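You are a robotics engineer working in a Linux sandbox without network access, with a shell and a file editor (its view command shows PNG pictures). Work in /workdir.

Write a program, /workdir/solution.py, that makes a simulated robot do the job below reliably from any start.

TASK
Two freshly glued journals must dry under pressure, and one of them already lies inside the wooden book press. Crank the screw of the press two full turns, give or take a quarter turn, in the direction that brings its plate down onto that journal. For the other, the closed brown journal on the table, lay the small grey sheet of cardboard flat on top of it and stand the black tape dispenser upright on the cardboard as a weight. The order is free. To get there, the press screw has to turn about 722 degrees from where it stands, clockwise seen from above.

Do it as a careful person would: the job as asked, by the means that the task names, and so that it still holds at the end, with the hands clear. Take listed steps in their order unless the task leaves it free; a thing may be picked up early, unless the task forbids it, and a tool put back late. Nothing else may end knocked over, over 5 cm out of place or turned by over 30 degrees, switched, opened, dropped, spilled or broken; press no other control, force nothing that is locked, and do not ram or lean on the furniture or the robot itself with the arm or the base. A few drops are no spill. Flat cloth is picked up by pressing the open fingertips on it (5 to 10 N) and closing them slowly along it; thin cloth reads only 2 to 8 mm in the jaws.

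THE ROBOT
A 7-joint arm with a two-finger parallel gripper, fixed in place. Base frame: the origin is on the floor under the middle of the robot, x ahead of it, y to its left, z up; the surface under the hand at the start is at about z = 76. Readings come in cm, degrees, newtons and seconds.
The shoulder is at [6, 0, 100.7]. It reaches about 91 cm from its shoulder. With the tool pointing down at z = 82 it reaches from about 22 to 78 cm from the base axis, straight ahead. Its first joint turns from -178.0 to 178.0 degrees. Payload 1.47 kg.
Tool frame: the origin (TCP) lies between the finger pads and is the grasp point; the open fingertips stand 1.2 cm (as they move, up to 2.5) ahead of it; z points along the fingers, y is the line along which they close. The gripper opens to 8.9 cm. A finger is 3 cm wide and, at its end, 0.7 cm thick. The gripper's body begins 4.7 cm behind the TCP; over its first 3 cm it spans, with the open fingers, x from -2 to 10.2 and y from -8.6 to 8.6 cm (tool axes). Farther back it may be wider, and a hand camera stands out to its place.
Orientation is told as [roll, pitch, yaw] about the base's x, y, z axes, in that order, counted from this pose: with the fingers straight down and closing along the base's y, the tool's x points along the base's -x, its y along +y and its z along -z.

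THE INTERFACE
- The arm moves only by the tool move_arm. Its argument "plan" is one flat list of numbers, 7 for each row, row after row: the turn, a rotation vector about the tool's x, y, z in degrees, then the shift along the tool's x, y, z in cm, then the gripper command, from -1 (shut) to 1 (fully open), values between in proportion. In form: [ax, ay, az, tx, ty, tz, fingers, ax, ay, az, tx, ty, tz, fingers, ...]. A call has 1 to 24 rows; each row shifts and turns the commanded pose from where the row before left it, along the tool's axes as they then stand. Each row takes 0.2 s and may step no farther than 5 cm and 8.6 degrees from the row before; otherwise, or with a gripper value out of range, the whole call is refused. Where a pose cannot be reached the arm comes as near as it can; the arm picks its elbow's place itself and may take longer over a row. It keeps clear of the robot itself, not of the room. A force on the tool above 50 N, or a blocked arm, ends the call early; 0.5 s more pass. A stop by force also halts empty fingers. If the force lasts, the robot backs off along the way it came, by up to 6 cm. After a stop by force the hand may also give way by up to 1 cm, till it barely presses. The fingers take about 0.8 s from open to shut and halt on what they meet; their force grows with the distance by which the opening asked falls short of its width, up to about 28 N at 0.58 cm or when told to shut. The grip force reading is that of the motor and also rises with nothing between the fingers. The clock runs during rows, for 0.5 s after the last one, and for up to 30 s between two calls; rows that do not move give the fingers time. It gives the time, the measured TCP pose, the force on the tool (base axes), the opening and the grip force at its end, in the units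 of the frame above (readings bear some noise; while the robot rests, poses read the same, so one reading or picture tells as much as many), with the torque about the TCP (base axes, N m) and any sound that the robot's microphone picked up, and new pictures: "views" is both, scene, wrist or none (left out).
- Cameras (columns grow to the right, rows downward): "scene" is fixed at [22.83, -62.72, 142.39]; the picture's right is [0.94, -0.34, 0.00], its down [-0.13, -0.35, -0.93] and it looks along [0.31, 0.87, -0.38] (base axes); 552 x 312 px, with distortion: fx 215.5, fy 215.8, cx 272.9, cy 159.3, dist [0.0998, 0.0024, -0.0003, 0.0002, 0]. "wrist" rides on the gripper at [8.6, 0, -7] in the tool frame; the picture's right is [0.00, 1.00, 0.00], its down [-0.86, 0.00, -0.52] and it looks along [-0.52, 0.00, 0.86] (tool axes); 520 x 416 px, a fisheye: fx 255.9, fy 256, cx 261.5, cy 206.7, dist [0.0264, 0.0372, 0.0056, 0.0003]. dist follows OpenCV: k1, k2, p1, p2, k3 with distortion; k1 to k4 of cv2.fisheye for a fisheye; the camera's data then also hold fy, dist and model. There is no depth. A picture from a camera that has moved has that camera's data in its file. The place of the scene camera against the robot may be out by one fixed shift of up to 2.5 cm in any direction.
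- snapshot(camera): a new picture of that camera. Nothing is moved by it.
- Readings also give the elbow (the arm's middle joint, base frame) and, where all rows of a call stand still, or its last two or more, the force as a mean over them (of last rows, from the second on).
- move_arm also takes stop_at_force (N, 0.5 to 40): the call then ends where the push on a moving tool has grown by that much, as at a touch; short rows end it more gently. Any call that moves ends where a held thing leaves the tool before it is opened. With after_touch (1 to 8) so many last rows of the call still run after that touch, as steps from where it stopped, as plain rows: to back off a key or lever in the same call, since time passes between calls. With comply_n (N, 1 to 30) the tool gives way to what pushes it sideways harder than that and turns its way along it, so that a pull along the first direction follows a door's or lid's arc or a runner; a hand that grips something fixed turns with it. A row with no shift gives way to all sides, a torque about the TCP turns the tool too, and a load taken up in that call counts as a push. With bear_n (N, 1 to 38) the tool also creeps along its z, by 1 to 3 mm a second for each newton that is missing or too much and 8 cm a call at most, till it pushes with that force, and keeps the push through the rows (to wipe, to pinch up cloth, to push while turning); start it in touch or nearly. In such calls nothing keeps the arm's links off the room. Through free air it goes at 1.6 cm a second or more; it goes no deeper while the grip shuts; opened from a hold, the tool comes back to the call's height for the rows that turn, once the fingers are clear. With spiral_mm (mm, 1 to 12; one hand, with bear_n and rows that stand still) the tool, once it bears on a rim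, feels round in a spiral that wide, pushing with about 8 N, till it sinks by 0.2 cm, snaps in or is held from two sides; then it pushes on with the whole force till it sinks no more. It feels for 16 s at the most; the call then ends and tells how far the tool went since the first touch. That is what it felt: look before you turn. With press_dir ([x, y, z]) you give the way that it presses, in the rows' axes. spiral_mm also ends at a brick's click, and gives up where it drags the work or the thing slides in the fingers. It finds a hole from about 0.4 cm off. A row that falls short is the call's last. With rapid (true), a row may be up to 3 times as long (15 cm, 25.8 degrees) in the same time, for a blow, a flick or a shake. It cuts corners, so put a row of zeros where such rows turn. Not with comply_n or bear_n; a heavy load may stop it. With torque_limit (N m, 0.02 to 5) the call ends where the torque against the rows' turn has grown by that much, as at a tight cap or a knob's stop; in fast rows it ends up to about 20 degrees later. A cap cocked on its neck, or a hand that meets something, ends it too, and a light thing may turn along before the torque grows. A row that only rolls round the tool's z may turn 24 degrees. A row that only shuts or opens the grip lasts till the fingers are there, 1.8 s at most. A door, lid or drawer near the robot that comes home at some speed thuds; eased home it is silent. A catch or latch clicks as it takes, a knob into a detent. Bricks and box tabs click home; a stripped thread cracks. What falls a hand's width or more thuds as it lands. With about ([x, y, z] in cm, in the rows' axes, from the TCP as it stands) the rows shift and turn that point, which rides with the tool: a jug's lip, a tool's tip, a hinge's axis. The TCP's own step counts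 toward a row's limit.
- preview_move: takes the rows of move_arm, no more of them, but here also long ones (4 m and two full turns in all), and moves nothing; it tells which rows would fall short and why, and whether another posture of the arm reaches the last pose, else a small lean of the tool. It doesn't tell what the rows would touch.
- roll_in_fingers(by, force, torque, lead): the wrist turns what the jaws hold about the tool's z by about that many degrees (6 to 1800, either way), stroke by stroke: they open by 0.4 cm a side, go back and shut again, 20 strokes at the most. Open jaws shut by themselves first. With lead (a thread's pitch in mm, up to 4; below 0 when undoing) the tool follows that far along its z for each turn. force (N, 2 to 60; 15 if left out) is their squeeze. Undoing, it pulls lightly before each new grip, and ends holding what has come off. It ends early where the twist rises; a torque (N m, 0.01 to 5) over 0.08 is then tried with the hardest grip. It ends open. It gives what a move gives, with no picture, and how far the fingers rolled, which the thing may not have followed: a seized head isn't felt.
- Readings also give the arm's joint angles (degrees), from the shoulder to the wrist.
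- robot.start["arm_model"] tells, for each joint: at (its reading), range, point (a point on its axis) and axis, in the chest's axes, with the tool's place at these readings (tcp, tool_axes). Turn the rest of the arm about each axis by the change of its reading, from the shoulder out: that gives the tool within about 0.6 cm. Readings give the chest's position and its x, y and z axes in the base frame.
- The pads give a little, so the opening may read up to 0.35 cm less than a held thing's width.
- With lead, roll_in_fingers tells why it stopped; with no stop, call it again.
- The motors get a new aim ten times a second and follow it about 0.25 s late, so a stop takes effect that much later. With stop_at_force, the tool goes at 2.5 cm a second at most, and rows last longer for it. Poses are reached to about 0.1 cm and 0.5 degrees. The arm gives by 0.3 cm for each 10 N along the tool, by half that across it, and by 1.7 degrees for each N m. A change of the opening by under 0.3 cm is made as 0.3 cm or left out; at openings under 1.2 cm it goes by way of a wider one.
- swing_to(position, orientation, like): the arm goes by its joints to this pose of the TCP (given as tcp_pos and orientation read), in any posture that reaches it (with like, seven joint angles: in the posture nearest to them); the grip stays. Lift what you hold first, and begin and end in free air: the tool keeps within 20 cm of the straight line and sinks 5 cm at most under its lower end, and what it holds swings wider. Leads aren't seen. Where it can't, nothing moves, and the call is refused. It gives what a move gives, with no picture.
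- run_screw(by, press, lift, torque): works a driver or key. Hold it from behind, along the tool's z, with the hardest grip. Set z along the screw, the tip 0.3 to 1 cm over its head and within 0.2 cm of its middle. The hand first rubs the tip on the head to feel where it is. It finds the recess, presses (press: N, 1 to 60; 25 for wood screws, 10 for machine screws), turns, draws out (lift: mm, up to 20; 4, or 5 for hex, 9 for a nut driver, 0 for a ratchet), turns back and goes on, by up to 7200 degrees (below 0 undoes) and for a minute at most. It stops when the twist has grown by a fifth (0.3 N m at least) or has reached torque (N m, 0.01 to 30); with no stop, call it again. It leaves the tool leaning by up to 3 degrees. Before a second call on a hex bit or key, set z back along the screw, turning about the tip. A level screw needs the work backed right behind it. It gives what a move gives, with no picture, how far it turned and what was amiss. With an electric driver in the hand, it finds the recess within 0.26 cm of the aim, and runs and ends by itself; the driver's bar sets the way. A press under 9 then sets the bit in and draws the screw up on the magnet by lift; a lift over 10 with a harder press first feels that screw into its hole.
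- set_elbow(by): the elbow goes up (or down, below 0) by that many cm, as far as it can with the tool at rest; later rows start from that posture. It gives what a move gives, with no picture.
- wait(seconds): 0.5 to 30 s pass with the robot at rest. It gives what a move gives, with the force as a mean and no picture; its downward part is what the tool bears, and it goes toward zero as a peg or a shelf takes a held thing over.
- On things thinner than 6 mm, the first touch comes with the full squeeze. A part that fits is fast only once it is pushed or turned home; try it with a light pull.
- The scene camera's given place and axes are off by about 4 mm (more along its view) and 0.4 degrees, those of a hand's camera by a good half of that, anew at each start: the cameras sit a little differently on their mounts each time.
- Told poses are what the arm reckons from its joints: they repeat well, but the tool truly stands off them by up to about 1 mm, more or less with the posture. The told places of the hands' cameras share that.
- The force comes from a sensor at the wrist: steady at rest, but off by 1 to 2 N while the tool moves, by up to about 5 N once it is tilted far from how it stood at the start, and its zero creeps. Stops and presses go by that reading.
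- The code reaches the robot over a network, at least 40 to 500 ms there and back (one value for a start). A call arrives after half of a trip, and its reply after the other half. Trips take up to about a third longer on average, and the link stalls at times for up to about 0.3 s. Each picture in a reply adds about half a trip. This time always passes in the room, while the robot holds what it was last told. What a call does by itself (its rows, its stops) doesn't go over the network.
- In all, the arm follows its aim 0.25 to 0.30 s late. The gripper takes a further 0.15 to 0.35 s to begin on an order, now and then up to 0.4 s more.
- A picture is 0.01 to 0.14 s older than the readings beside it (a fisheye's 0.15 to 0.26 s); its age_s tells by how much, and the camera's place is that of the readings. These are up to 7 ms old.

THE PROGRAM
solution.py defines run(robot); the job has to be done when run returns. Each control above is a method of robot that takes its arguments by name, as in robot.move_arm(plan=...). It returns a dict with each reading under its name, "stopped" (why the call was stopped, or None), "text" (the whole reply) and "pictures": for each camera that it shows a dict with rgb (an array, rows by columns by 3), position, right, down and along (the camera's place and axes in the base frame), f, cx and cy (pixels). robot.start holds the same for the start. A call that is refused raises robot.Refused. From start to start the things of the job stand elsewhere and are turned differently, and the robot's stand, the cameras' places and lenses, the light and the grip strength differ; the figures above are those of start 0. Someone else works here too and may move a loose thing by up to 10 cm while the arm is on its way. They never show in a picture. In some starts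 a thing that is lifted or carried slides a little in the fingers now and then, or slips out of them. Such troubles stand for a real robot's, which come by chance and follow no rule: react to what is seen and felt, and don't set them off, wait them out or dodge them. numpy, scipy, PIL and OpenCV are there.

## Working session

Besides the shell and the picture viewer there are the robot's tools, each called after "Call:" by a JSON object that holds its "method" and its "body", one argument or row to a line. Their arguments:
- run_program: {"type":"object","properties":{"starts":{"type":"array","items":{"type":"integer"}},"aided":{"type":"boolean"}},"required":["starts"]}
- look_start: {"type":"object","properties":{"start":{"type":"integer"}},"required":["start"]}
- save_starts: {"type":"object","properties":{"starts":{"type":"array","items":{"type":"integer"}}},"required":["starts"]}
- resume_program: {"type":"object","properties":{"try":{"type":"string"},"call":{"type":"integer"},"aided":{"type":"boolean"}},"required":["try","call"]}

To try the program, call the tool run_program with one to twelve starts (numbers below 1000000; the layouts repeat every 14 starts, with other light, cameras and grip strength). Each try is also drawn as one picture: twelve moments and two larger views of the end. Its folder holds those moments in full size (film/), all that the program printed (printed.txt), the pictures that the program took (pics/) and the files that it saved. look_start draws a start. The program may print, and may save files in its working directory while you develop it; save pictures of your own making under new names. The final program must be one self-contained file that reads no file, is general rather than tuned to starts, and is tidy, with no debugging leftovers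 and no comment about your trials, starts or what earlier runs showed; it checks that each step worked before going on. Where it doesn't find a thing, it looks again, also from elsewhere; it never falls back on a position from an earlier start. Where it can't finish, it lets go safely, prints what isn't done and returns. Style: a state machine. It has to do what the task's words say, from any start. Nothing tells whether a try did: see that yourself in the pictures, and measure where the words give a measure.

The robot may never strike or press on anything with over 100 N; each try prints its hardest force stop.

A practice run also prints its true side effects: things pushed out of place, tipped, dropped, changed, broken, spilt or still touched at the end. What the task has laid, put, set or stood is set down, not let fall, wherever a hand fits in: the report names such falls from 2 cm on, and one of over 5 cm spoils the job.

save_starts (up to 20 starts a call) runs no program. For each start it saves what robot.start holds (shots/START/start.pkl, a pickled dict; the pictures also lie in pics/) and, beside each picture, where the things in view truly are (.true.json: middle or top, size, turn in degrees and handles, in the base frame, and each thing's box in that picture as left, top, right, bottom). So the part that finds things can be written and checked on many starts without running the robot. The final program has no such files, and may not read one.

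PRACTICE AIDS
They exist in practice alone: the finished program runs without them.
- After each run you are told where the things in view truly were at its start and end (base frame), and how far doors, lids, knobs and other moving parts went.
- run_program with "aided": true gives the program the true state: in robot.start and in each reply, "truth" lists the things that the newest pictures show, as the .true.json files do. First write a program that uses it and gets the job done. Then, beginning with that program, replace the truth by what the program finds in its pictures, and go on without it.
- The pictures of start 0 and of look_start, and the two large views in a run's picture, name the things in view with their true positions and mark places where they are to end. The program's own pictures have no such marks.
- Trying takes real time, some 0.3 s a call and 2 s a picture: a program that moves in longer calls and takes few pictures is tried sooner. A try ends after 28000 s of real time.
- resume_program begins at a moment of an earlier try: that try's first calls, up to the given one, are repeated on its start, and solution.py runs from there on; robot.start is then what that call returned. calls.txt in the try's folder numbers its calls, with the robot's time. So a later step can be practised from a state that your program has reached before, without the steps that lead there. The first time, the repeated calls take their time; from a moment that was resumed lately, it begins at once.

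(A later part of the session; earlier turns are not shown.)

```bash
cd /workdir && wc -l src/*.py && cat src/1_vision.py
```

```text
  366 src/1_vision.py
  129 src/2_arm.py
  625 src/3_job.py
 1120 total
"""Put two freshly glued journals under pressure.

The press is cranked down two turns by its handle. The cardboard is slid part
way over the desk's edge, taken by its faces and laid on the brown journal, and
the tape dispenser is stood on it. Things are found with the wrist camera.

Units are cm, degrees and newtons; places are in the robot's base frame.
"""

from collections import Counter, namedtuple

import cv2
import numpy as np
from scipy import ndimage, stats
from scipy.spatial.transform import Rotation

# ---------------------------------------------------------------- dimensions

DESK_Z = 76.0
CARD_SIZE = np.array([14.8, 10.5])
CARD_THICKNESS = 0.22
JOURNAL_SIZE = np.array([21.6, 15.0])
JOURNAL_HEIGHT = 2.22
DISPENSER_SIZE = np.array([15.0, 5.8])
PRESS_SIZE = np.array([36.0, 26.0])
BEAM_SIZE = np.array([34.4, 5.2])
BEAM_HEIGHT = 18.1
CRANK_RADIUS = 10.0
CRANK_TRAVEL = (19.5, 27.0)         # heights of the crank's bar over the desk
SCREW_PITCH = 0.8

JAWS_OPEN = 8.9
CAMERA_MOUNT = np.array([8.6, 0.0, -7.0])
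SHOULDER = np.array([6.0, 0.0, 100.7])

UP = np.array([0.0, 0.0, 1.0])


class Trouble(Exception):
    """A step did not work."""


# ------------------------------------------------------------------ geometry

def unit(angle):
    """The level unit vector at this angle from the base's x."""
    return np.array([np.cos(np.radians(angle)), np.sin(np.radians(angle)), 0.0])


def angle_of(vector):
    return float(np.degrees(np.arctan2(vector[1], vector[0])))


def wrap(angle, period=360.0):
    """The angle's smallest equivalent, given that it repeats with period."""
    return (angle + period / 2) % period - period / 2


def at_height(point, z):
    return np.array([point[0], point[1], z])


def level_distance(a, b):
    return float(np.hypot(a[0] - b[0], a[1] - b[1]))


def lattice(*axes):
    """All combinations of the axes' values, one to a row."""
    return np.stack(np.meshgrid(*axes, indexing="ij"), -1).reshape(-1, len(axes))


def span(half, step):
    """Evenly spaced values from -half to half, with zero among them."""
    count = int(np.ceil(half / step))
    return np.linspace(-half, half, 2 * count + 1)


def mirrored(values):
    """The values and their negatives."""
    return np.concatenate([np.negative(values), values])


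def patch(size, z=0.0, step=1.0):
    """Points that fill a level rectangle."""
    return lattice(span(size[0] / 2, step), span(size[1] / 2, step), [z])


def outline(size, z=0.0):
    """Points along the sides of a level rectangle."""
    a, b = size[0] / 2, size[1] / 2
    return np.vstack([lattice(span(a, 1.0), [-b, b], [z]),
                      lattice([-a, a], span(b, 1.0), [z])])


def ring(x, radius, z):
    """Points on a level circle about (x, 0, z)."""
    return np.array([[x, 0.0, z] + radius * unit(a) for a in range(0, 360, 30)])


def placed(points, poses):
    """A thing's points at each of the poses (x, y, z, yaw)."""
    poses = np.atleast_2d(poses)
    yaw = np.radians(poses[:, 3:])
    cos, sin = np.cos(yaw), np.sin(yaw)
    x, y, z = points.T
    turned = np.stack([cos * x - sin * y, sin * x + cos * y, np.zeros_like(yaw) + z], -1)
    return turned + poses[:, None, :3]


def fingertip_lead(opening):
    """How far the fingertips stand ahead of the TCP; they swing on a linkage."""
    return float(np.interp(opening, [0.0, 3.0, 5.0, 7.0, JAWS_OPEN], [2.5, 2.42, 2.2, 1.8, 1.26]))


class Place(namedtuple("Place", "point yaw quality")):
    """Where a thing was seen; yaw is the direction of its length."""

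    def local(self, points):
        """Level coordinates of points along and across the thing."""
        offset = np.asarray(points) - self.point
        return np.stack([offset @ unit(self.yaw), offset @ unit(self.yaw + 90)], -1)

    def gap(self, size, points):
        """How far points lie outside the thing's footprint (negative inside)."""
        return np.max(np.abs(self.local(points)) - size / 2, axis=-1)

    def spread(self, points):
        """Points of the thing in the base frame."""
        return placed(points, [*self.point, self.yaw])[0]


# -------------------------------------------------------------------- vision

# A tone is (log red/green, log green/blue, log green) less that of the desk's
# wood, which takes out the colour and the strength of the light.
Colour = namedtuple("Colour", "tone spread")
WOOD = Colour((0.0, 0.0, 0.0), (0.28, 0.36, 1.0))
CARD_GREY = Colour((-0.61, -0.65, 0.88), (0.16, 0.16, 0.52))
SHADED_GREY = Colour((-0.61, -0.66, 0.55), (0.14, 0.14, 0.95))
JOURNAL_BROWN = Colour((-0.31, -0.54, 0.10), (0.13, 0.15, 0.58))
IRON_GREEN = Colour((-0.73, -0.66, 0.10), (0.09, 0.14, 0.75))
STEEL = Colour((-0.58, -0.63, 0.70), (0.09, 0.13, 0.70))
HANDLE_BROWN = Colour((-0.24, -0.44, -0.30), (0.16, 0.15, 0.65))
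TAPE_YELLOW = Colour((-0.59, -0.42, 0.90), (0.10, 0.16, 0.65))
PLASTIC_BLACK = Colour((-0.60, -0.70, -0.25), (0.18, 0.16, 1.0))

# A part of a model is a set of points that show a colour (weight above zero)
# or must not show it (below zero). The first part covers the thing's middle.
# A model looks the same after a turn by period; fits below quality don't count.
Part = namedtuple("Part", "points colour weight")
Model = namedtuple("Model", "parts period quality")


def slab_model(size, colour, quality):
    """A rectangle of one colour, with its origin in the middle of its top."""
    margins = (0.2, 0.5, 1.0)
    return Model([Part(patch(size - 3.0, step=1.5), colour, 0.2),
                  Part(np.vstack([outline(size - 2 * m) for m in margins]), colour, 0.4),
                  Part(np.vstack([outline(size + 2 * m) for m in margins]), colour, -0.4)],
                 period=180, quality=quality)


def beam_model():
    """The press's green beam with a bolt at each end; the screw is at its origin."""
    length, width = BEAM_SIZE / 2
    along = mirrored(np.arange(4.5, 14.0))
    bolts = np.vstack([ring(x, r, 0.4) for x in mirrored([15.6]) for r in (0.5, 0.95)])
    shoulders = lattice(mirrored([13.4, 13.9]), span(1.0, 0.5), [0.0])
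    corners = lattice(mirrored([length - 0.2, length - 0.6]), mirrored([1.6, 2.1]), [0.0])
    beyond = lattice(mirrored([length + 0.3, length + 0.8, length + 1.5]), span(2.0, 1.0), [0.0])
    return Model([Part(lattice(along, mirrored([1.0, width - 0.6, width - 0.25]), [0.0]), IRON_GREEN, 0.3),
                  Part(lattice(along, mirrored([width + 0.25, width + 0.7]), [0.0]), IRON_GREEN, -0.25),
                  Part(np.vstack([shoulders, corners]), IRON_GREEN, 0.2),
                  Part(np.vstack([bolts, beyond]), IRON_GREEN, -0.25)],
                 period=180, quality=0.5)


def dispenser_model():
    """The upright dispenser: origin in the middle of its foot, the roll toward x."""
    def on_walls(xs, ys):
        points = lattice(xs, ys, [0.0])
        points[:, 2] = np.interp(points[:, 0], [-6.3, -4.0, -2.0, 0.0, 2.6, 7.3], [5.6, 3.8, 3.3, 3.7, 4.6, 2.2])
        return points

    def on_tape(xs, ys):
        points = lattice(xs, ys, [0.0])
        points[:, 2] = np.interp(points[:, 0], [-6.6, 2.6, 3.6, 4.6], [5.8, 7.2, 7.0, 6.5])
        return points

    tape, walls = np.arange(-6.2, 4.7, 0.45), span(7.0, 0.5)
    return Model([Part(on_tape(tape, [-0.65, 0.0, 0.65]), TAPE_YELLOW, 0.3),
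                  Part(on_tape(tape, mirrored([1.3])), TAPE_YELLOW, -0.1),
                  Part(on_walls(walls, mirrored([1.8, 2.4])), PLASTIC_BLACK, 0.2),
                  Part(on_walls(walls, mirrored([3.2, 3.7])), PLASTIC_BLACK, -0.12),
                  Part(on_walls(mirrored([6.6, 7.1]), mirrored([1.4, 1.8, 2.2])), PLASTIC_BLACK, 0.15),
                  Part(on_walls(mirrored([7.8, 8.3]), span(2.4, 0.4)), PLASTIC_BLACK, -0.13)],
                 period=360, quality=0.45)


def crank_model():
    """The crank, with its origin in the hub and its handle on the x axis."""
    along = mirrored(np.arange(2.5, 7.6, 0.5))
    bar = lattice(along, [-0.4, 0.0, 0.4], [0.0])
    handle = [ring(CRANK_RADIUS, r, z) for r, z in ((0.7, 1), (0.8, 3.5), (1.0, 5.7), (0.5, 7))]
    return Model([Part(np.vstack([bar, ring(0, 1.1, 1.0)]), STEEL, 0.25),
                  Part(lattice(along, mirrored([1.0]), [0.0]), STEEL, -0.15),
                  Part(np.vstack(handle), HANDLE_BROWN, 0.3),
                  Part(ring(CRANK_RADIUS, 1.6, 5.7), HANDLE_BROWN, -0.1),
                  Part(ring(-9.8, 1.0, 0.0), IRON_GREEN, 0.12),
                  Part(ring(-9.8, 1.8, 0.0), IRON_GREEN, -0.08)],
                 period=360, quality=0.45)


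CARD = slab_model(CARD_SIZE, CARD_GREY, 0.58)
SHADED_CARD = slab_model(CARD_SIZE, SHADED_GREY, 0.45)      # as it looks close under the hand
JOURNAL = slab_model(JOURNAL_SIZE, JOURNAL_BROWN, 0.55)
BEAM = beam_model()
DISPENSER = dispenser_model()
CRANK = crank_model()

NEARBY, ANYWHERE = 12.0, 45.0       # how far from its centre a search reaches


def hand_boxes(opening):
    """Boxes, in the tool's frame, round what the wrist camera sees of the hand."""
    inner, tip = opening / 2 - 0.3, fingertip_lead(opening) + 0.25
    boxes = [lattice([-3.0, 3.3], span(6.0, 2.0), [-5.0])]
    for side in (-1, 1):
        for thickness, setback in ((1.5, 0.0), (2.0, 1.5), (2.9, 4.0), (4.6, 5.5)):
            boxes.append(lattice([-1.7, 1.7], [side * inner, side * (inner + thickness)], [-6.0, tip - setback]))
    return boxes


def raw_tones(rgb):
    """The picture's tones, and the median tone of the wood in it or None."""
    logs = np.log(cv2.GaussianBlur(rgb.astype(np.float32), (0, 0), 0.7) + 8.0)
    red, green, blue = cv2.split(logs)
    tones = np.dstack([red - green, green - blue, green])
    wooden = (tones[..., 0] > 0.5) & (tones[..., 1] > 0.45)
    return tones, np.median(tones[wooden], axis=0) if wooden.mean() > 0.02 else None


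class View:
    """One picture of the wrist camera, which can be asked about points in space."""

    def __init__(self, picture, tcp, axes, opening, wood=None):
        self.camera = picture
        tones, wood_here = raw_tones(picture["rgb"])
        self.wood = wood_here if wood is None else wood
        if self.wood is None:
            raise Trouble("the desk is not in view")
        exposure = (self.wood if wood_here is None else wood_here)[2]
        self.tones = tones - np.float32([self.wood[0], self.wood[1], exposure])
        self._likeness = {}
        self.clear = np.zeros(tones.shape[:2], np.float32)
        cv2.circle(self.clear, (int(picture["cx"]), int(picture["cy"])), int(1.15 * picture["f"]), 1.0, -1)
        for box in hand_boxes(opening):
            self.hide(tcp + box @ axes.T)

    def pixels(self, points):
        """Columns and rows of points in the fisheye picture."""
        camera = self.camera
        offset = points - np.asarray(camera["position"])
        x, y, z = (offset @ np.asarray(camera[axis]) for axis in ("right", "down", "along"))
        radius = np.hypot(x, y) + 1e-9
        theta = np.minimum(np.arctan2(radius, z), 1.4)
        scale = theta * np.polyval([*camera["dist"][3::-1], 1.0], theta ** 2) / radius
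        return camera["cx"] + camera["f"] * x * scale, camera["cy"] + camera["fy"] * y * scale

    def hide(self, points):
        """Leave out the part of the picture that a body with these corners covers."""
        corners = np.int32(np.column_stack(self.pixels(points)))
        cv2.fillConvexPoly(self.clear, cv2.convexHull(corners), 0.0)

    def sample(self, points, colour):
        """For each point, how like the colour it looks and whether it is in view."""
        if colour not in self._likeness:
            deviation = (self.tones - np.float32(colour.tone)) / np.float32(colour.spread)
            self._likeness[colour] = 1.0 / (1.0 + np.sum(deviation ** 2, axis=-1) ** 3)
        columns, rows = self.pixels(points)
        return (ndimage.map_coordinates(self._likeness[colour], [rows, columns], order=1),
                ndimage.map_coordinates(self.clear, [rows, columns], order=0))

    def share(self, points, colour):
        """The share of the points in view that show the colour."""
        like, seen = self.sample(points, colour)
        return float(np.sum(like * seen) / max(np.sum(seen), 1.0))


def agreement(views, model, poses, stride=1):
    """How well the model fits at each pose (-1 to 1), and how much of it is in view."""
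    score, in_view = np.zeros(len(poses)), np.zeros(len(poses))
    for part in model.parts:
        points = placed(part.points[::stride], poses)
        for view in views:
            like, seen = view.sample(points, part.colour)
            score += part.weight * np.mean((2 * like - 1) * seen, axis=1)
            in_view += abs(part.weight) * np.mean(seen, axis=1)
    return score / len(views), in_view / len(views)


def refine(views, model, pose, steps):
    """Climb to the best fit near pose; returns its score and its Place."""
    moves = lattice(*[[0.0, -step, step] if step else [0.0] for step in steps])
    for scale in (1.0, 0.5, 0.25, 0.12):
        for _ in range(8):
            poses = pose + scale * moves
            score, in_view = agreement(views, model, poses)
            best = int(np.argmax(score))
            pose = poses[best]
            if best == 0:
                break
    return score[best], Place(pose[:3], float(pose[3]), score[best] / max(in_view[best], 0.7))


def find(view, model, z, centre, reach):
    """The model's best Place at height z within reach of centre, or None.

    A wide search tries only the spots that show the colour of the thing's middle.
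    """
    spots = lattice(span(reach, 1.0), span(reach, 1.0), [0.0]) + at_height(centre, z)
    core = model.parts[0]
    if reach > NEARBY:
        like, seen = view.sample(spots + UP * core.points[:, 2].mean(), core.colour)
        coloured = (like * seen > 0.5).reshape(len(span(reach, 1.0)), -1)
        spots = spots[ndimage.binary_dilation(coloured, iterations=3).ravel()]
    if len(spots) == 0:
        return None
    yaw_step = np.degrees(1.2 / np.abs(core.points[:, 0]).max())
    poses = [np.column_stack([spots, np.full(len(spots), yaw)]) for yaw in np.arange(0, model.period, yaw_step)]
    scores = np.concatenate([agreement([view], model, batch, stride=5)[0] for batch in poses])
    poses = np.vstack(poses)
    fits = []
    for _ in range(4):
        pose = poses[np.argmax(scores)]
        fits.append(refine([view], model, pose, (0.6, 0.6, 0.0, 5.0)))
        alike = np.linalg.norm(poses[:, :2] - pose[:2], axis=1) < 4.0
        scores[alike & (np.abs(wrap(poses[:, 3] - pose[3], model.period)) < 40)] = -1.0
    fits = [fit for fit in fits if fit[1].quality >= model.quality]
    return max(fits, key=lambda fit: fit[0])[1] if fits else None


def find_crank(views, pivot):
    """The crank's Place on the screw at pivot (yaw points to the handle), or None."""
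    heights = DESK_Z + np.arange(*CRANK_TRAVEL, 0.5)
    poses = lattice([pivot[0]], [pivot[1]], heights, np.arange(0.0, 360.0, 3.0))
    best = poses[np.argmax(agreement(views, CRANK, poses)[0])]
    crank = refine(views, CRANK, best, (0.0, 0.0, 0.4, 2.0))[1]
    return crank if crank.quality >= CRANK.quality else None


def find_desk_edge(view, ys):
    """The desk's near edge as the line x = a + b y, looked for at ys, or None."""
    step, window = 0.1, 25
    xs = np.arange(8.0, 45.0, step)
    like, seen = view.sample(lattice(xs, ys, [DESK_Z - 0.8]).reshape(len(xs), len(ys), 3), WOOD)
    taper = np.linspace(0.3, 1.0, window)
    kernel = np.concatenate([-taper, [0.0], taper[::-1]]) / (2 * taper.sum())
    rise = ndimage.correlate1d((2 * like - 1) * seen, kernel, axis=0, mode="nearest")
    sharp = rise.max(axis=0) > 0.7
    if sharp.sum() < 10:
        return None
    edge_x, edge_y = xs[rise.argmax(axis=0)][sharp], ys[sharp]
    slope, offset = stats.siegelslopes(edge_x, edge_y)
    straight = np.abs(edge_x - offset - slope * edge_y) < 0.4
    return (offset, slope) if straight.mean() > 0.6 else None
```

```bash
cd /workdir && cat src/2_arm.py
```

```text
# ----------------------------------------------------------------------- arm

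TOOL_AT_ZERO = np.diag([-1.0, 1.0, -1.0])


def tool_axes(x, z):
    return np.column_stack([x, np.cross(z, x), z])


def from_above(heading, lean=0.0):
    """Tool axes with the camera toward heading and the fingers down, leaning that way."""
    cos, sin = np.cos(np.radians(lean)), np.sin(np.radians(lean))
    return tool_axes(cos * unit(heading) + sin * UP, sin * unit(heading) - cos * UP)


def from_side(heading, dip=0.0):
    """Tool axes with one finger over the other, pointing along heading and dip degrees down."""
    cos, sin = np.cos(np.radians(dip)), np.sin(np.radians(dip))
    return tool_axes(unit(heading + 90), cos * unit(heading) - sin * UP)


def outward(point):
    """The direction from the shoulder to a point."""
    return angle_of(np.asarray(point)[:2] - SHOULDER[:2])


class Arm:
    """Moves the tool between poses of the base frame and keeps the latest readings."""

    def __init__(self, robot):
        self.robot = robot
        self.reading = robot.start
        self.jaws = JAWS_OPEN
        self.wood = None

    @property
    def position(self):
        return np.array(self.reading["tcp_pos"], float)

    @property
    def axes(self):
        return Rotation.from_euler("xyz", self.reading["orientation"], degrees=True).as_matrix() @ TOOL_AT_ZERO

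    @property
    def opening(self):
        return self.reading["opening"]

    def _run(self, rows, jaws=None, **options):
        """Run rows of turn and shift, with a new opening if given; False if stopped."""
        if jaws is not None:
            self.jaws = jaws
        command = np.clip(2 * self.jaws / JAWS_OPEN - 1, -1, 1)
        for first in range(0, len(rows), 24):
            plan = [float(value) for row in rows[first:first + 24] for value in (*row, command)]
            self.reading = self.robot.move_arm(plan=plan, **options)
            if self.reading["stopped"]:
                return False
        return True

    def follow(self, poses, step=4.0, turn=7.5, **options):
        """Go through (position, axes) poses in straight lines; False if stopped."""
        position, axes = self.position, self.axes
        rows = []
        for goal, goal_axes in poses:
            shift = goal - position
            rotation = Rotation.from_matrix(axes.T @ goal_axes).as_rotvec(degrees=True)
            count = int(max(np.linalg.norm(shift) / step, np.linalg.norm(rotation) / turn)) + 1
            for _ in range(count):
                rows.append([*(rotation / count), *(axes.T @ shift / count)])
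                axes = axes @ Rotation.from_rotvec(rotation / count, degrees=True).as_matrix()
            position = goal
        return self._run(rows, **options)

    def travel(self, poses, **options):
        """Go through the poses and make sure that the last one is reached."""
        if not self.follow(poses, **options):
            raise Trouble(self.reading["stopped"])
        if np.linalg.norm(self.position - poses[-1][0]) > 1.5:
            raise Trouble("the arm fell short of its aim")

    def move(self, position, axes=None, **options):
        self.travel([(position, self.axes if axes is None else axes)], **options)

    def feel(self, position, force, step=0.2, axes=None):
        """Go slowly toward position; True if something was touched on the way."""
        return not self.follow([(position, self.axes if axes is None else axes)], step, stop_at_force=force)

    def swing(self, position, axes, posture=None):
        """Go by the joints to a pose in free air, by default with the elbow up."""
        if posture is None:
            posture = [outward(position), -10, 0, 95, 0, 90, wrap(outward(position) - angle_of(axes[:, 0]))]
        orientation = Rotation.from_matrix(axes @ TOOL_AT_ZERO.T).as_euler("xyz", degrees=True)
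        self.reading = self.robot.swing_to(position=[float(value) for value in position],
                                           orientation=orientation.tolist(),
                                           like=[float(angle) for angle in posture])
        if self.reading["stopped"]:
            raise Trouble(self.reading["stopped"])

    def hold(self, rows=1, **options):
        return self._run([[0.0] * 6] * rows, **options)

    def grip(self, opening):
        """Drive the jaws toward an opening and return the one they reach."""
        self.hold(2, jaws=opening)
        return self.opening

    def load(self):
        """The force and the torque on the resting tool."""
        self.hold(2)
        return np.array(self.reading["contact_force"]), np.array(self.reading["ft_torque"])

    def look(self):
        """A View taken once the arm is at rest, since pictures lag the readings."""
        self.hold(views="wrist")
        view = View(self.reading["pictures"]["wrist"], self.position, self.axes, self.opening, self.wood)
        self.wood = view.wood
        return view

    def look_down(self, eye, lean=15.0):
        """Bring the camera to eye and look at what lies under it."""
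        axes = from_above(outward(eye), lean)
        self.move(eye - axes @ CAMERA_MOUNT, axes)
        return self.look()

    def rise(self, z):
        if self.position[2] < z - 0.5:
            self.move(at_height(self.position, z), step=3.0)
```

```bash
cd /workdir && cat src/3_job.py
```

```text
# ------------------------------------------------------------------ planning

OVERHANG = 3.1                      # how far the cardboard is slid past the desk's edge
TURNING_RADIUS = 18.0               # of the tightest curve on which it follows the fingertips
CAMERA_SHADOW = lattice(np.arange(4.0, 13.1, 1.5), span(4.5, 1.5), [0.0])
KNUCKLE_SHADOW = patch((6.0, 18.0), step=1.5)


def edge_frame(edge, y):
    """The point of the desk's edge at y, and the direction into the desk."""
    offset, slope = edge
    return np.array([offset + slope * y, y, DESK_Z]), angle_of([1.0, -slope])


def card_depth(card, heading):
    """The cardboard's extent along heading, which runs along one of its sides."""
    return CARD_SIZE[0] if abs(wrap(card.yaw - heading, 180)) < 45 else CARD_SIZE[1]


def laying_heading(journal, depth=None):
    """The way the hand points to lay the cardboard square on the journal.

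    The hand comes round the robot from the left, where it takes the cardboard.
    Once that is held, its depth along the fingers fixes the journal's axis.
    """
    wanted = min(outward(journal.point) - 90, -80)
    if depth is None:
        return wanted + wrap(journal.yaw - wanted, 90)
    return wanted + wrap(journal.yaw + (0 if depth == CARD_SIZE[0] else 90) - wanted, 180)


class Clutter:
    """A map of what lies on the desk, as a cost for passing over each spot."""

    CELL = 0.5
    CORNER = np.array([5.0, -45.0])
    SHAPE = (170, 260)

    def __init__(self, views, edge, card, solids):
        cells = lattice(np.arange(self.SHAPE[0]), np.arange(self.SHAPE[1]), [0.0]) * self.CELL
        points = (cells + at_height(self.CORNER, DESK_Z)).reshape(*self.SHAPE, 3)
        samples = [view.sample(points, WOOD) for view in views]
        bare = np.any([like * seen > 0.25 for like, seen in samples], axis=0)
        bare |= card.gap(CARD_SIZE, points) < 0.8
        bare |= points[..., 0] < edge[0] + edge[1] * points[..., 1] + 1.5
        blobs, _ = ndimage.label(~bare)
        larger_than_stain = np.bincount(blobs.ravel()) * self.CELL ** 2 > 4.0
        self.cost = self._near(~bare & larger_than_stain[blobs])
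        for place, size in solids:
            self.cost += 5.0 * self._near(place.gap(size, points) < 0)

    def _near(self, taken):
        return np.clip(1.0 - ndimage.distance_transform_edt(~taken) * self.CELL / 2.5, 0.0, 1.0) ** 2

    def under(self, shape, poses):
        """For each pose, the mean cost under the shape's points."""
        cells = (placed(shape, poses)[..., :2] - self.CORNER) / self.CELL
        return ndimage.map_coordinates(self.cost, [cells[..., 0], cells[..., 1]], order=0, cval=1.0).mean(axis=1)

    def along(self, shape, starts, ends):
        """For each pair of poses, the cost of sliding the shape from one to the other."""
        costs = [self.under(shape, starts + share * (ends - starts)) for share in np.linspace(0.1, 1.0, 10)]
        return np.max(costs, axis=0) + np.mean(costs, axis=0)


def edge_pose(edge, y, yaw, overhang):
    """The pose of the cardboard, turned by yaw, that juts so far over the desk's edge at y."""
    point, inward = edge_frame(edge, y)
    depth = card_depth(Place(point, yaw, 1.0), inward)
    return np.array([*(point + (depth / 2 - overhang) * unit(inward)), yaw])


def plan_slide(card, edge, yaw, clutter):
    """Poses that lead the cardboard past the clutter to the desk's edge, turned to yaw, and over it.

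    Fingertips can turn the cardboard only while it slides, so the turn is spread over the way.
    """
    shape = outline(CARD_SIZE)
    start = np.array([*at_height(card.point, DESK_Z), card.yaw])
    spots = lattice(np.arange(20.0, 64.0, 2.5), np.arange(20.0, 66.0, 2.5), [DESK_Z], np.linspace(card.yaw, yaw, 5))
    spots = spots[spots[:, 0] > edge[0] + edge[1] * spots[:, 1] + 7.0]

    def leg_cost(starts, ends):
        length = np.linalg.norm((ends - starts)[:, :2], axis=1)
        too_short = np.maximum(TURNING_RADIUS * np.radians(np.abs((ends - starts)[:, 3])) - length, 0.0)
        return length + 4 * too_short + 300 * clutter.along(shape, starts, ends)

    to_spot = leg_cost(start, spots)
    plans = []
    for y in np.arange(44.0, 57.0, 3.0):        # beside the robot's stand, within its reach
        brink = edge_pose(edge, y, yaw, -1.0)
        cost = to_spot + leg_cost(spots, brink) + 0.7 * abs(y - 47.0)
        plans.append((cost.min(), [spots[cost.argmin()], brink, edge_pose(edge, y, yaw, OVERHANG)]))
    return min(plans, key=lambda plan: plan[0])[1]


def pressing_heading(card, route, clutter, headings):
    """Of the headings, the one that keeps the hand clearest and the wrist least twisted."""
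    poses = np.array([[*card.point, card.yaw], *route])
    outwards = np.array([outward(pose) for pose in poses])

    def cost(heading):
        twists = wrap(heading - outwards[0]) + poses[:, 3] - card.yaw - (outwards - outwards[0])
        hand = np.column_stack([poses[:, :3], outwards + twists])
        crowding = sum(np.sum(clutter.under(shape, hand[0])) + np.sum(clutter.along(shape, hand[:-1], hand[1:])) / 6
                       for shape in (CAMERA_SHADOW, KNUCKLE_SHADOW))
        return crowding + 0.3 * (np.abs(twists).max() / 110) ** 6 + 0.001 * np.abs(twists).max()

    return min(headings, key=cost)


def carrying_headings(start, goal, press):
    """The hand's headings for taking the dispenser at start and leaving it at goal."""
    def options(place):
        nearest = outward(place.point) + wrap(place.yaw - outward(place.point), 180)
        for heading in (nearest - 180, nearest, nearest + 180):
            cost = (abs(heading - outward(place.point)) / 100) ** 6
            if press is not None:
                shadow = placed(CAMERA_SHADOW, [*place.point, heading])
                cost += 10 * np.mean(press.gap(PRESS_SIZE, shadow) < 0)
            yield heading, cost

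    pairs = [(take_cost + leave_cost + abs(leave - take) / 90, take, leave)
             for take, take_cost in options(start) for leave, leave_cost in options(goal)]
    return min(pairs)[1:]


# ----------------------------------------------------------------------- job

TURN_GOAL = 722.0
TURN_TOLERANCE = 75.0
SNUG_FORCE = 8.0                    # on the handle, once the plate bears on the journal
PRESS_FORCE = 6.0                   # of the fingertips on the cardboard

JOURNAL_Z = DESK_Z + JOURNAL_HEIGHT
STACK_Z = JOURNAL_Z + CARD_THICKNESS
CLEAR_Z = DESK_Z + 21.0             # the hand passes over all loose things here
EYE_Z = DESK_Z + 32.0
GRIP_HEIGHT = 3.0                   # of the TCP over the dispenser's foot
DISPENSER_BOX = np.vstack([outline(DISPENSER_SIZE + 0.4, z) for z in (0.0, 5.0)] + [outline((13.0, 2.0), 7.2)])

SURVEY_SPOTS = [np.array(spot, float) for spot in ((42, 12, 120), (40, -12, 116), (40, 36, 116), (52, 14, 118))]
PRESS_SPOTS = [np.array(spot, float) for spot in ((60, 0, 122), (56, -22, 122), (56, 22, 122))]
SIDE_GRIP_POSTURE = [98, 35, 16, 104, -78, 111, 55]


class Job:
    """The state machine. Each state is a method that returns the next state."""

    MAX_VISITS = 8

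    def __init__(self, robot):
        self.robot = robot
        self.arm = Arm(robot)
        self.edge = self.press = self.crank = None
        self.journal = self.card = self.dispenser = None
        self.parking = None         # where the dispenser stood on the desk
        self.destination = None     # where the dispenser is to go
        self.carried = None         # the model of the thing in the jaws
        self.grasp = None           # how that thing lies in them
        self.turned = 0.0
        self.pressed = self.weighted = False

    def run(self):
        self.run_part(self.survey, self.survey)
        self.run_part(self.read_crank, self.read_crank)
        self.run_part(self.inspect_stack, self.inspect_stack)
        self.withdraw()
        if not self.pressed:
            print(f"Not done: two turns of the press screw (it went about {self.turned:.0f} degrees).")
        if not self.weighted:
            print("Not done: the cardboard on the brown journal with the tape dispenser on it.")
        if self.pressed and self.weighted:
            print(f"Done: the screw went {self.turned:.0f} degrees, and the brown journal is weighted.")

    def run_part(self, state, fallback):
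        """Step through states till there is no next one; after trouble, start over."""
        visits = Counter()
        while state is not None:
            visits[state] += 1
            if visits["trouble"] > self.MAX_VISITS or (state != fallback and visits[state] > self.MAX_VISITS):
                self.withdraw()
                return
            try:
                state = state()
            except (Trouble, self.robot.Refused) as trouble:
                print(f"{state.__name__}: {trouble}")
                visits["trouble"] += 1
                self.withdraw()
                state = fallback

    def withdraw(self):
        """Set down whatever is held, let go and bring the hand up into free air."""
        arm = self.arm
        try:
            if self.carried is not None and arm.opening > 0.1:
                arm.feel(arm.position - 8.0 * UP, force=3.0)
            self.carried = None
            if abs(arm.axes[2, 1]) > 0.5:
                arm.grip(3.0)
                arm.move(arm.position - 4.0 * arm.axes[:, 2], step=0.6)
            elif arm.opening > 0.1:
                arm.grip(max(arm.opening + 1.0, 7.0))
            near_press = self.press is not None and level_distance(arm.position, self.press.point) < 16.0
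            arm.rise(DESK_Z + 42.0 if near_press else CLEAR_Z + 3.0)
            arm.grip(JAWS_OPEN)
            arm.swing(SURVEY_SPOTS[0], from_above(0, 5))
        except (Trouble, self.robot.Refused) as trouble:
            print(f"withdraw: {trouble}")

    # Looking

    def survey(self):
        """State: get a first idea of the desk and the loose things."""
        self.arm.swing(SURVEY_SPOTS[0], from_above(0, 5))
        for view, spot in self.wide_views():
            self.edge = self.edge or find_desk_edge(view, np.arange(25.0, 70.0))
            self.journal = self.journal or find(view, JOURNAL, JOURNAL_Z, spot, ANYWHERE)
            self.card = self.card or find(view, CARD, DESK_Z + CARD_THICKNESS, spot, ANYWHERE)
            self.dispenser = self.dispenser or find(view, DISPENSER, DESK_Z, spot, ANYWHERE)
            if self.edge and self.journal and self.card and self.dispenser:
                break
        return None

    def wide_views(self):
        """Views of the desk from high up, from one spot after another."""
        self.arm.rise(CLEAR_Z)
        for spot in SURVEY_SPOTS:
            self.arm.move(spot, from_above(0, 5))
            yield self.arm.look(), spot

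    def look_over(self, point):
        self.arm.rise(CLEAR_Z)
        return self.arm.look_down(at_height(point, EYE_Z))

    def on_journal(self, place):
        return self.journal.gap(JOURNAL_SIZE, place.point) < 0

    def sight(self, view, model, centre, reach=NEARBY):
        """A loose thing's Place in the view, on the desk or on the journal, or None."""
        if model is JOURNAL:
            return find(view, JOURNAL, JOURNAL_Z, centre, reach)
        low = find(view, model, DESK_Z + (0.0 if model is DISPENSER else CARD_THICKNESS), centre, reach)
        if low is not None and not self.on_journal(low):
            return low
        high = find(view, model, STACK_Z, centre, reach)
        return high or low

    def locate(self, model, last, name):
        """A thing's Place as seen from right above it, and that View."""
        def guesses():
            yield last
            for wide_view, spot in self.wide_views():
                yield self.sight(wide_view, model, spot, ANYWHERE)

        for place in guesses():
            for _ in range(3):
                if place is None:
                    break
                guess, view = place, self.look_over(place.point)
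                if model is JOURNAL:
                    self.note_load(view, guess)
                place = self.sight(view, model, guess.point)
                if place is not None and level_distance(place.point, guess.point) < 4.0:
                    return place, view
        raise Trouble(f"the {name} is not to be seen")

    def note_load(self, view, journal):
        """Note what lies on or by the journal, and hide it from the view of the journal."""
        self.journal = journal
        dispenser = self.sight(view, DISPENSER, journal.point)
        if dispenser is not None:
            view.hide(dispenser.spread(DISPENSER_BOX))
        card = self.sight(view, CARD, journal.point)
        if card is not None:
            view.hide(card.spread(outline(CARD_SIZE + 0.4)))
        self.load = (card, dispenser)

    # The press

    def read_crank(self):
        """State: see where the crank stands and how far it has gone."""
        arm = self.arm
        for spot in PRESS_SPOTS:
            arm.move(spot, from_above(outward(spot), 30))
            slanted = arm.look()
            press = find(slanted, BEAM, DESK_Z + BEAM_HEIGHT, spot, ANYWHERE)
            if press is None:
                continue
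            overhead = arm.look_down(at_height(press.point, DESK_Z + 51.0), lean=35)
            press = find(overhead, BEAM, DESK_Z + BEAM_HEIGHT, press.point, 3.0)
            crank = press and find_crank([slanted, overhead], press.point)
            if crank is not None:
                break
        else:
            raise Trouble("the crank of the press is not to be seen")
        if self.crank is not None:
            self.turned += wrap(self.crank.yaw - crank.yaw)
        self.press, self.crank = press, crank
        self.pressed = abs(self.turned - TURN_GOAL) < TURN_TOLERANCE
        if self.turned <= TURN_GOAL - TURN_TOLERANCE:
            return self.turn_crank
        arm.move(SURVEY_SPOTS[0], from_above(0, 5))
        return None

    def turn_crank(self):
        """State: lead the handle round, loosely held, till the turns are full or the plate bears.

        Over each half turn the hand swings by half of the crank's angle, so that
        a pad always pushes the handle; then it swings back about the handle.
        """
        arm, hub, first = self.arm, self.crank.point, self.crank.yaw
        last = first - (TURN_GOAL - self.turned)

        def pose(angle, middle):
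            height = 5.0 - SCREW_PITCH * (first - angle) / 360
            return (hub + CRANK_RADIUS * unit(angle) + height * UP,
                    from_above(outward(hub) + (angle - middle) / 2, 55))

        angle, free = first, True
        while free and angle > last + 3:
            middle = angle - 15 - wrap(angle - 15 - outward(hub), 180)
            position, axes = pose(angle, middle)
            arm.grip(6.0)
            if angle == first:
                arm.move(position + 8.0 * UP, axes)
                if arm.feel(position, force=6.0, step=0.5):
                    raise Trouble("the fingers met something over the handle")
            arm.move(position, axes)
            if not 1.6 < arm.grip(1.3) < 3.0:
                raise Trouble("the handle is not between the fingers")
            arm.grip(2.8)
            end = max(middle - 90, last)
            while free and angle > end + 3:
                angles = np.linspace(angle, end, int((angle - end) / 7.6) + 2)[1:]
                arm.follow([pose(a, middle) for a in angles], stop_at_force=SNUG_FORCE)
                gained = angle - middle - wrap(angle_of(arm.position - hub) - middle)
                angle, free = angle - gained, gained > 4 or angle - gained <= end + 3
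                self.turned += gained
                self.crank = self.crank._replace(yaw=angle)
        arm.grip(7.0)
        arm.rise(DESK_Z + 42.0)
        arm.grip(JAWS_OPEN)
        return self.read_crank

    # The brown journal

    def inspect_stack(self):
        """State: see what lies on the brown journal and choose the next step."""
        self.weighted = False
        self.journal, _ = self.locate(JOURNAL, self.journal, "brown journal")
        card, dispenser = self.load
        self.card, self.dispenser = card or self.card, dispenser or self.dispenser
        loaded = dispenser is not None and self.on_journal(dispenser)
        if card is not None and self.card_is_square(card, slack=2.0 if loaded else 1.0):
            if loaded and np.all(np.abs(card.local(dispenser.point)) < 1.8):
                self.weighted = True
                return None
            self.destination = card
            return self.take_dispenser
        if loaded:
            self.destination = self.parking
            return self.take_dispenser
        return self.approach_card

    def card_is_square(self, card, slack):
        return (level_distance(card.point, self.journal.point) < 1.4 * slack
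                and abs(wrap(card.yaw - self.journal.yaw, 180)) < 10 * slack)

    # The cardboard

    def approach_card(self):
        """State: find the cardboard and choose what to do with it where it lies."""
        self.card, view = self.locate(CARD, self.card, "cardboard")
        self.views = [view]
        if self.on_journal(self.card):
            return self.centre_card
        if self.journal.gap(JOURNAL_SIZE, self.card.spread(patch(CARD_SIZE))).min() < -0.4:
            return self.pull_card_off
        return self.slide_card

    def clutter(self, *solids):
        tall = [(self.dispenser, DISPENSER_SIZE), (self.press, PRESS_SIZE)]
        return Clutter(self.views, self.edge, self.card, [solid for solid in (*tall, *solids) if solid[0]])

    def press_card(self, point, heading, opening):
        """Set the fingertips on the cardboard at point, unless it is no longer there."""
        arm, expected = self.arm, self.card
        axes = from_above(heading)

        def confirm():
            card = self.sight(arm.look(), SHADED_CARD, expected.point)
            self.card = card or self.card
            if card is None or level_distance(card.point, expected.point) > 1.5:
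                arm.rise(CLEAR_Z)
                return False
            return True

        arm.grip(opening)
        arm.travel([(at_height(point, CLEAR_Z - 4.0), axes), (at_height(point, DESK_Z + 9.0), axes)])
        if not confirm():
            return False
        arm.feel(at_height(point, STACK_Z + fingertip_lead(opening) + 0.7), force=4.0, step=0.5)
        touched = arm.feel(at_height(point, DESK_Z + fingertip_lead(opening) - 0.8), force=3.0)
        if not touched or arm.position[2] - fingertip_lead(opening) > STACK_Z + 0.6:
            raise Trouble("the fingertips did not come down on the cardboard")
        return confirm()

    def drag_card(self, route):
        """Bear on the cardboard, lead it through the poses and see where it has got to."""
        arm, card = self.arm, self.card
        hand = np.array([[*card.local(arm.position), 0.0]])
        heading, yaw = angle_of(arm.axes[:, 0]), card.yaw
        poses = []
        for pose in route:
            turn = wrap(pose[3] - yaw, 180)
            heading, yaw = heading + turn, yaw + turn
            poses.append((at_height(placed(hand, [*pose[:3], yaw])[0, 0], arm.position[2]), from_above(heading)))
        if not arm.follow(poses, step=1.5, turn=5.0, bear_n=PRESS_FORCE):
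            raise Trouble(arm.reading["stopped"])
        card = self.sight(arm.look(), SHADED_CARD, route[-1])
        self.card = card or Place(route[-1][:3], yaw, 0.0)
        return card is not None and level_distance(card.point, route[-1]) < 3 and abs(wrap(card.yaw - yaw, 180)) < 20

    def leave_card(self):
        self.arm.move(self.arm.position + 1.5 * UP, step=0.4)

    def slide_card(self):
        """State: slide the cardboard till one side juts over the desk's edge."""
        view = self.look_over((self.card.point + [26.0, 48.0, 0.0]) / 2)
        self.views.append(view)
        if self.edge is None:
            self.survey()
        if self.edge is None:
            raise Trouble("the desk's edge is not to be seen")
        inward = edge_frame(self.edge, 0.0)[1]
        yaw = self.card.yaw + wrap(inward + self.journal.yaw - laying_heading(self.journal) - self.card.yaw, 180)
        route = plan_slide(self.card, self.edge, yaw, self.clutter((self.journal, JOURNAL_SIZE)))
        heading = pressing_heading(self.card, route, self.clutter(), self.card.yaw + mirrored([60, 75, 90, 105, 120]))
        if not self.press_card(self.card.point, heading, JAWS_OPEN):
            return self.approach_card
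        if self.drag_card(route[:-1]):
            self.drag_card(route[-1:])
        self.leave_card()
        return self.take_card

    def pull_card_off(self):
        """State: drag cardboard that leans on the journal back down onto the desk."""
        offset = self.journal.local(self.card.point)
        axis = int(np.argmax(np.abs(offset) - JOURNAL_SIZE / 2))
        away = self.journal.yaw + 90 * axis + (0 if offset[axis] > 0 else 180)
        overlap = -self.journal.gap(JOURNAL_SIZE, self.card.spread(patch(CARD_SIZE))).min()
        route = [np.array([*(self.card.point + (overlap + 3.0) * unit(away)), self.card.yaw])]
        heading = pressing_heading(self.card, route, self.clutter(), [away, away + 180])
        if self.press_card(self.card.point + 1.5 * unit(away), heading, opening=4.0):
            self.drag_card(route)
            self.leave_card()
        return self.inspect_stack

    def centre_card(self):
        """State: slide cardboard that lies askew on the journal to its middle."""
        yaw = self.card.yaw + wrap(self.journal.yaw - self.card.yaw, 180)
        route = [np.array([*self.journal.point, self.card.yaw]), np.array([*self.journal.point, yaw])]
        inward = at_height(self.journal.point - self.card.point, 0.0)
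        point = self.card.point + inward * min(1.0, 2.0 / (np.linalg.norm(inward) + 1e-6))
        heading = pressing_heading(self.card, route, self.clutter(), np.arange(0.0, 360.0, 15.0))
        if self.press_card(point, heading, opening=4.0):
            self.drag_card(route)
            self.leave_card()
        return self.inspect_stack

    def take_card(self):
        """State: take the jutting side of the cardboard by its faces."""
        arm = self.arm
        card, view = self.locate(CARD, self.card, "cardboard")
        self.card = card
        view.hide(card.spread(outline(CARD_SIZE + 2.0)))
        self.edge = find_desk_edge(view, card.point[1] + span(24.0, 1.0)) or self.edge
        rim, inward = edge_frame(self.edge, card.point[1])
        heading = inward + wrap(card.yaw - inward, 90)
        depth, ahead = card_depth(card, heading), unit(heading)
        side = card.point - depth / 2 * ahead
        overhang = (rim - side) @ unit(inward)
        if overhang < 2.0 or abs(heading - inward) > 12:
            return self.approach_card

        axes = from_side(heading)
        outside = side - 6.0 * ahead
        arm.grip(3.0)
        arm.swing(at_height(outside, CLEAR_Z), axes, SIDE_GRIP_POSTURE)
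        arm.move(at_height(outside, DESK_Z + 13.0), axes)
        seen = find(arm.look(), CARD, card.point[2], card.point, NEARBY)
        if seen is not None and level_distance(seen.point, card.point) > 2.5:
            self.card = seen
            raise Trouble("the cardboard is no longer where it was left")
        arm.move(outside, axes, step=2.5)
        bite = min(overhang - 0.6, 2.6)
        if arm.feel(side + (bite - fingertip_lead(0.0)) * ahead, force=4.0, step=0.4, axes=axes):
            arm.move(arm.position - 0.5 * ahead)
        if not 0.1 < arm.grip(0.0) < 0.6:
            raise Trouble("the cardboard is not between the fingers")
        self.carried = CARD
        self.grasp = (heading, depth, (side - arm.position) @ ahead + depth)
        return self.lay_card

    def lay_card(self):
        """State: carry the cardboard low to the journal, set its far side down, then lower it flat."""
        arm = self.arm
        first, depth, reach = self.grasp
        dip, carry_z = 24.0, JOURNAL_Z + 1.2

        def pose(far_side, heading, angle=dip):
            axes = from_side(heading, angle)
            return far_side - reach * axes[:, 2], axes

        def carry(poses):
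            arm.travel(poses, step=2.0, turn=5.0)
            if arm.opening < 0.1:
                raise Trouble("the cardboard slipped out of the fingers")

        def aim():
            heading = laying_heading(self.journal, depth)
            return at_height(self.journal.point + depth / 2 * unit(heading), carry_z), heading

        start = at_height(arm.position + reach * unit(first), DESK_Z + 0.8)
        carry([pose(start, first, angle) for angle in np.linspace(0.0, dip, 6)])
        start[2] = carry_z
        goal, heading = aim()
        carry([pose(start + share * (goal - start), first + share * (heading - first))
               for share in np.linspace(0.0, 1.0, 10)])
        journal = find(arm.look(), JOURNAL, JOURNAL_Z, self.journal.point, NEARBY)
        if journal is not None and level_distance(journal.point, self.journal.point) > 1.5:
            self.journal = journal
            goal, heading = aim()
            carry([pose(goal, heading)])
        arm.feel(pose(at_height(goal, JOURNAL_Z - 0.2), heading)[0], force=2.0, step=0.12)
        self.lower_card(at_height(goal, JOURNAL_Z), heading, depth, dip, depth - reach)
        self.withdraw()
        return self.inspect_stack

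    def lower_card(self, far_side, heading, depth, dip, inset):
        """Let the near side of the cardboard ride down on the lower finger, then draw that out."""
        arm, opening = self.arm, 3.0

        def pose(slope, angle):
            axes = from_side(heading, angle)
            near_side = far_side - depth * from_side(heading, slope)[:, 2]
            return near_side + inset * axes[:, 2] + opening / 2 * axes[:, 1], axes

        arm.grip(1.5)
        self.carried = None
        arm.move(pose(dip - 2, dip + 4)[0], from_side(heading, dip + 4), step=0.5, jaws=opening)
        lowest = np.degrees(np.arcsin((0.8 + (inset + fingertip_lead(opening)) * np.sin(np.radians(45))) / depth))
        stages = zip(np.linspace(dip - 2, lowest, 6), np.linspace(dip + 4, 45, 6))
        if not arm.follow([pose(slope, angle) for slope, angle in stages], stop_at_force=5.0):
            arm.move(arm.position + 0.3 * UP)
        arm.move(arm.position - 3.5 * unit(heading), step=0.3)

    # The dispenser

    def take_dispenser(self):
        """State: grip the dispenser across its middle and take up its weight."""
        arm = self.arm
        if self.destination is None:
            raise Trouble("there is no place for the dispenser")
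        place, _ = self.locate(DISPENSER, self.dispenser, "tape dispenser")
        arm.grip(8.2)
        for _ in range(4):
            take, leave = carrying_headings(place, self.destination, self.press)
            hover = place.point + 11.0 * UP
            midway = (angle_of(arm.axes[:, 0]) + take) / 2
            arm.travel([((arm.position + hover) / 2, from_above(midway)), (hover, from_above(take))])
            aimed, place = place, self.sight(arm.look(), DISPENSER, place.point)
            if place is None:
                return self.take_dispenser
            self.dispenser = place
            if level_distance(place.point, aimed.point) < 1.2 and abs(wrap(place.yaw - aimed.yaw, 180)) < 6:
                break
        overlap = -self.journal.gap(JOURNAL_SIZE, place.spread(patch(DISPENSER_SIZE))).min()
        if overlap < 0:
            self.parking = place
        axes = from_above(take)
        arm.move(at_height(place.point, arm.position[2] - 1.0), axes)
        if arm.feel(place.point + GRIP_HEIGHT * UP, force=5.0, step=0.5):
            if arm.position[2] > place.point[2] + GRIP_HEIGHT + 1.5:
                raise Trouble("the fingers met something over the dispenser")
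            arm.move(arm.position + 0.8 * UP)
        empty = arm.load()
        if not 4.6 < arm.grip(0.0) < 6.6:
            raise Trouble("the dispenser is not squarely between the fingers")
        self.carried = DISPENSER
        height = arm.position[2] - place.point[2]
        arm.move(arm.position + 1.0 * UP, step=0.3)
        force, torque = np.subtract(arm.load(), empty)
        if force[2] > -2.5:
            raise Trouble("the dispenser did not come up")
        if abs(100 * (torque @ axes[:, 1]) / force[2]) > 3.0:
            raise Trouble("the dispenser is not held at its middle")
        self.grasp = (take, leave, height)
        return self.set_dispenser

    def set_dispenser(self):
        """State: carry the dispenser low to its destination and stand it there."""
        arm, goal = self.arm, self.destination
        take, leave, height = self.grasp
        start = at_height(arm.position, STACK_Z + height + 1.6)
        end = at_height(goal.point, start[2])
        arm.travel([(start + share * (end - start), from_above(take + share * (leave - take)))
                    for share in (0.0, 0.5, 1.0)], step=1.5, turn=5.0)
        if arm.opening < 4.6:
            raise Trouble("the dispenser slipped out of the fingers")
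        if not arm.feel(at_height(end, DESK_Z + height - 1.0), force=5.0, step=0.15):
            raise Trouble("the dispenser found nothing to stand on")
        arm.hold(6, bear_n=4.0)
        arm.grip(8.2)
        self.carried = None
        self.dispenser = Place(arm.position - height * UP, leave, 0.0)
        arm.move(arm.position + 7.0 * UP, step=1.5)
        return self.inspect_stack


def run(robot):
    Job(robot).run()
```

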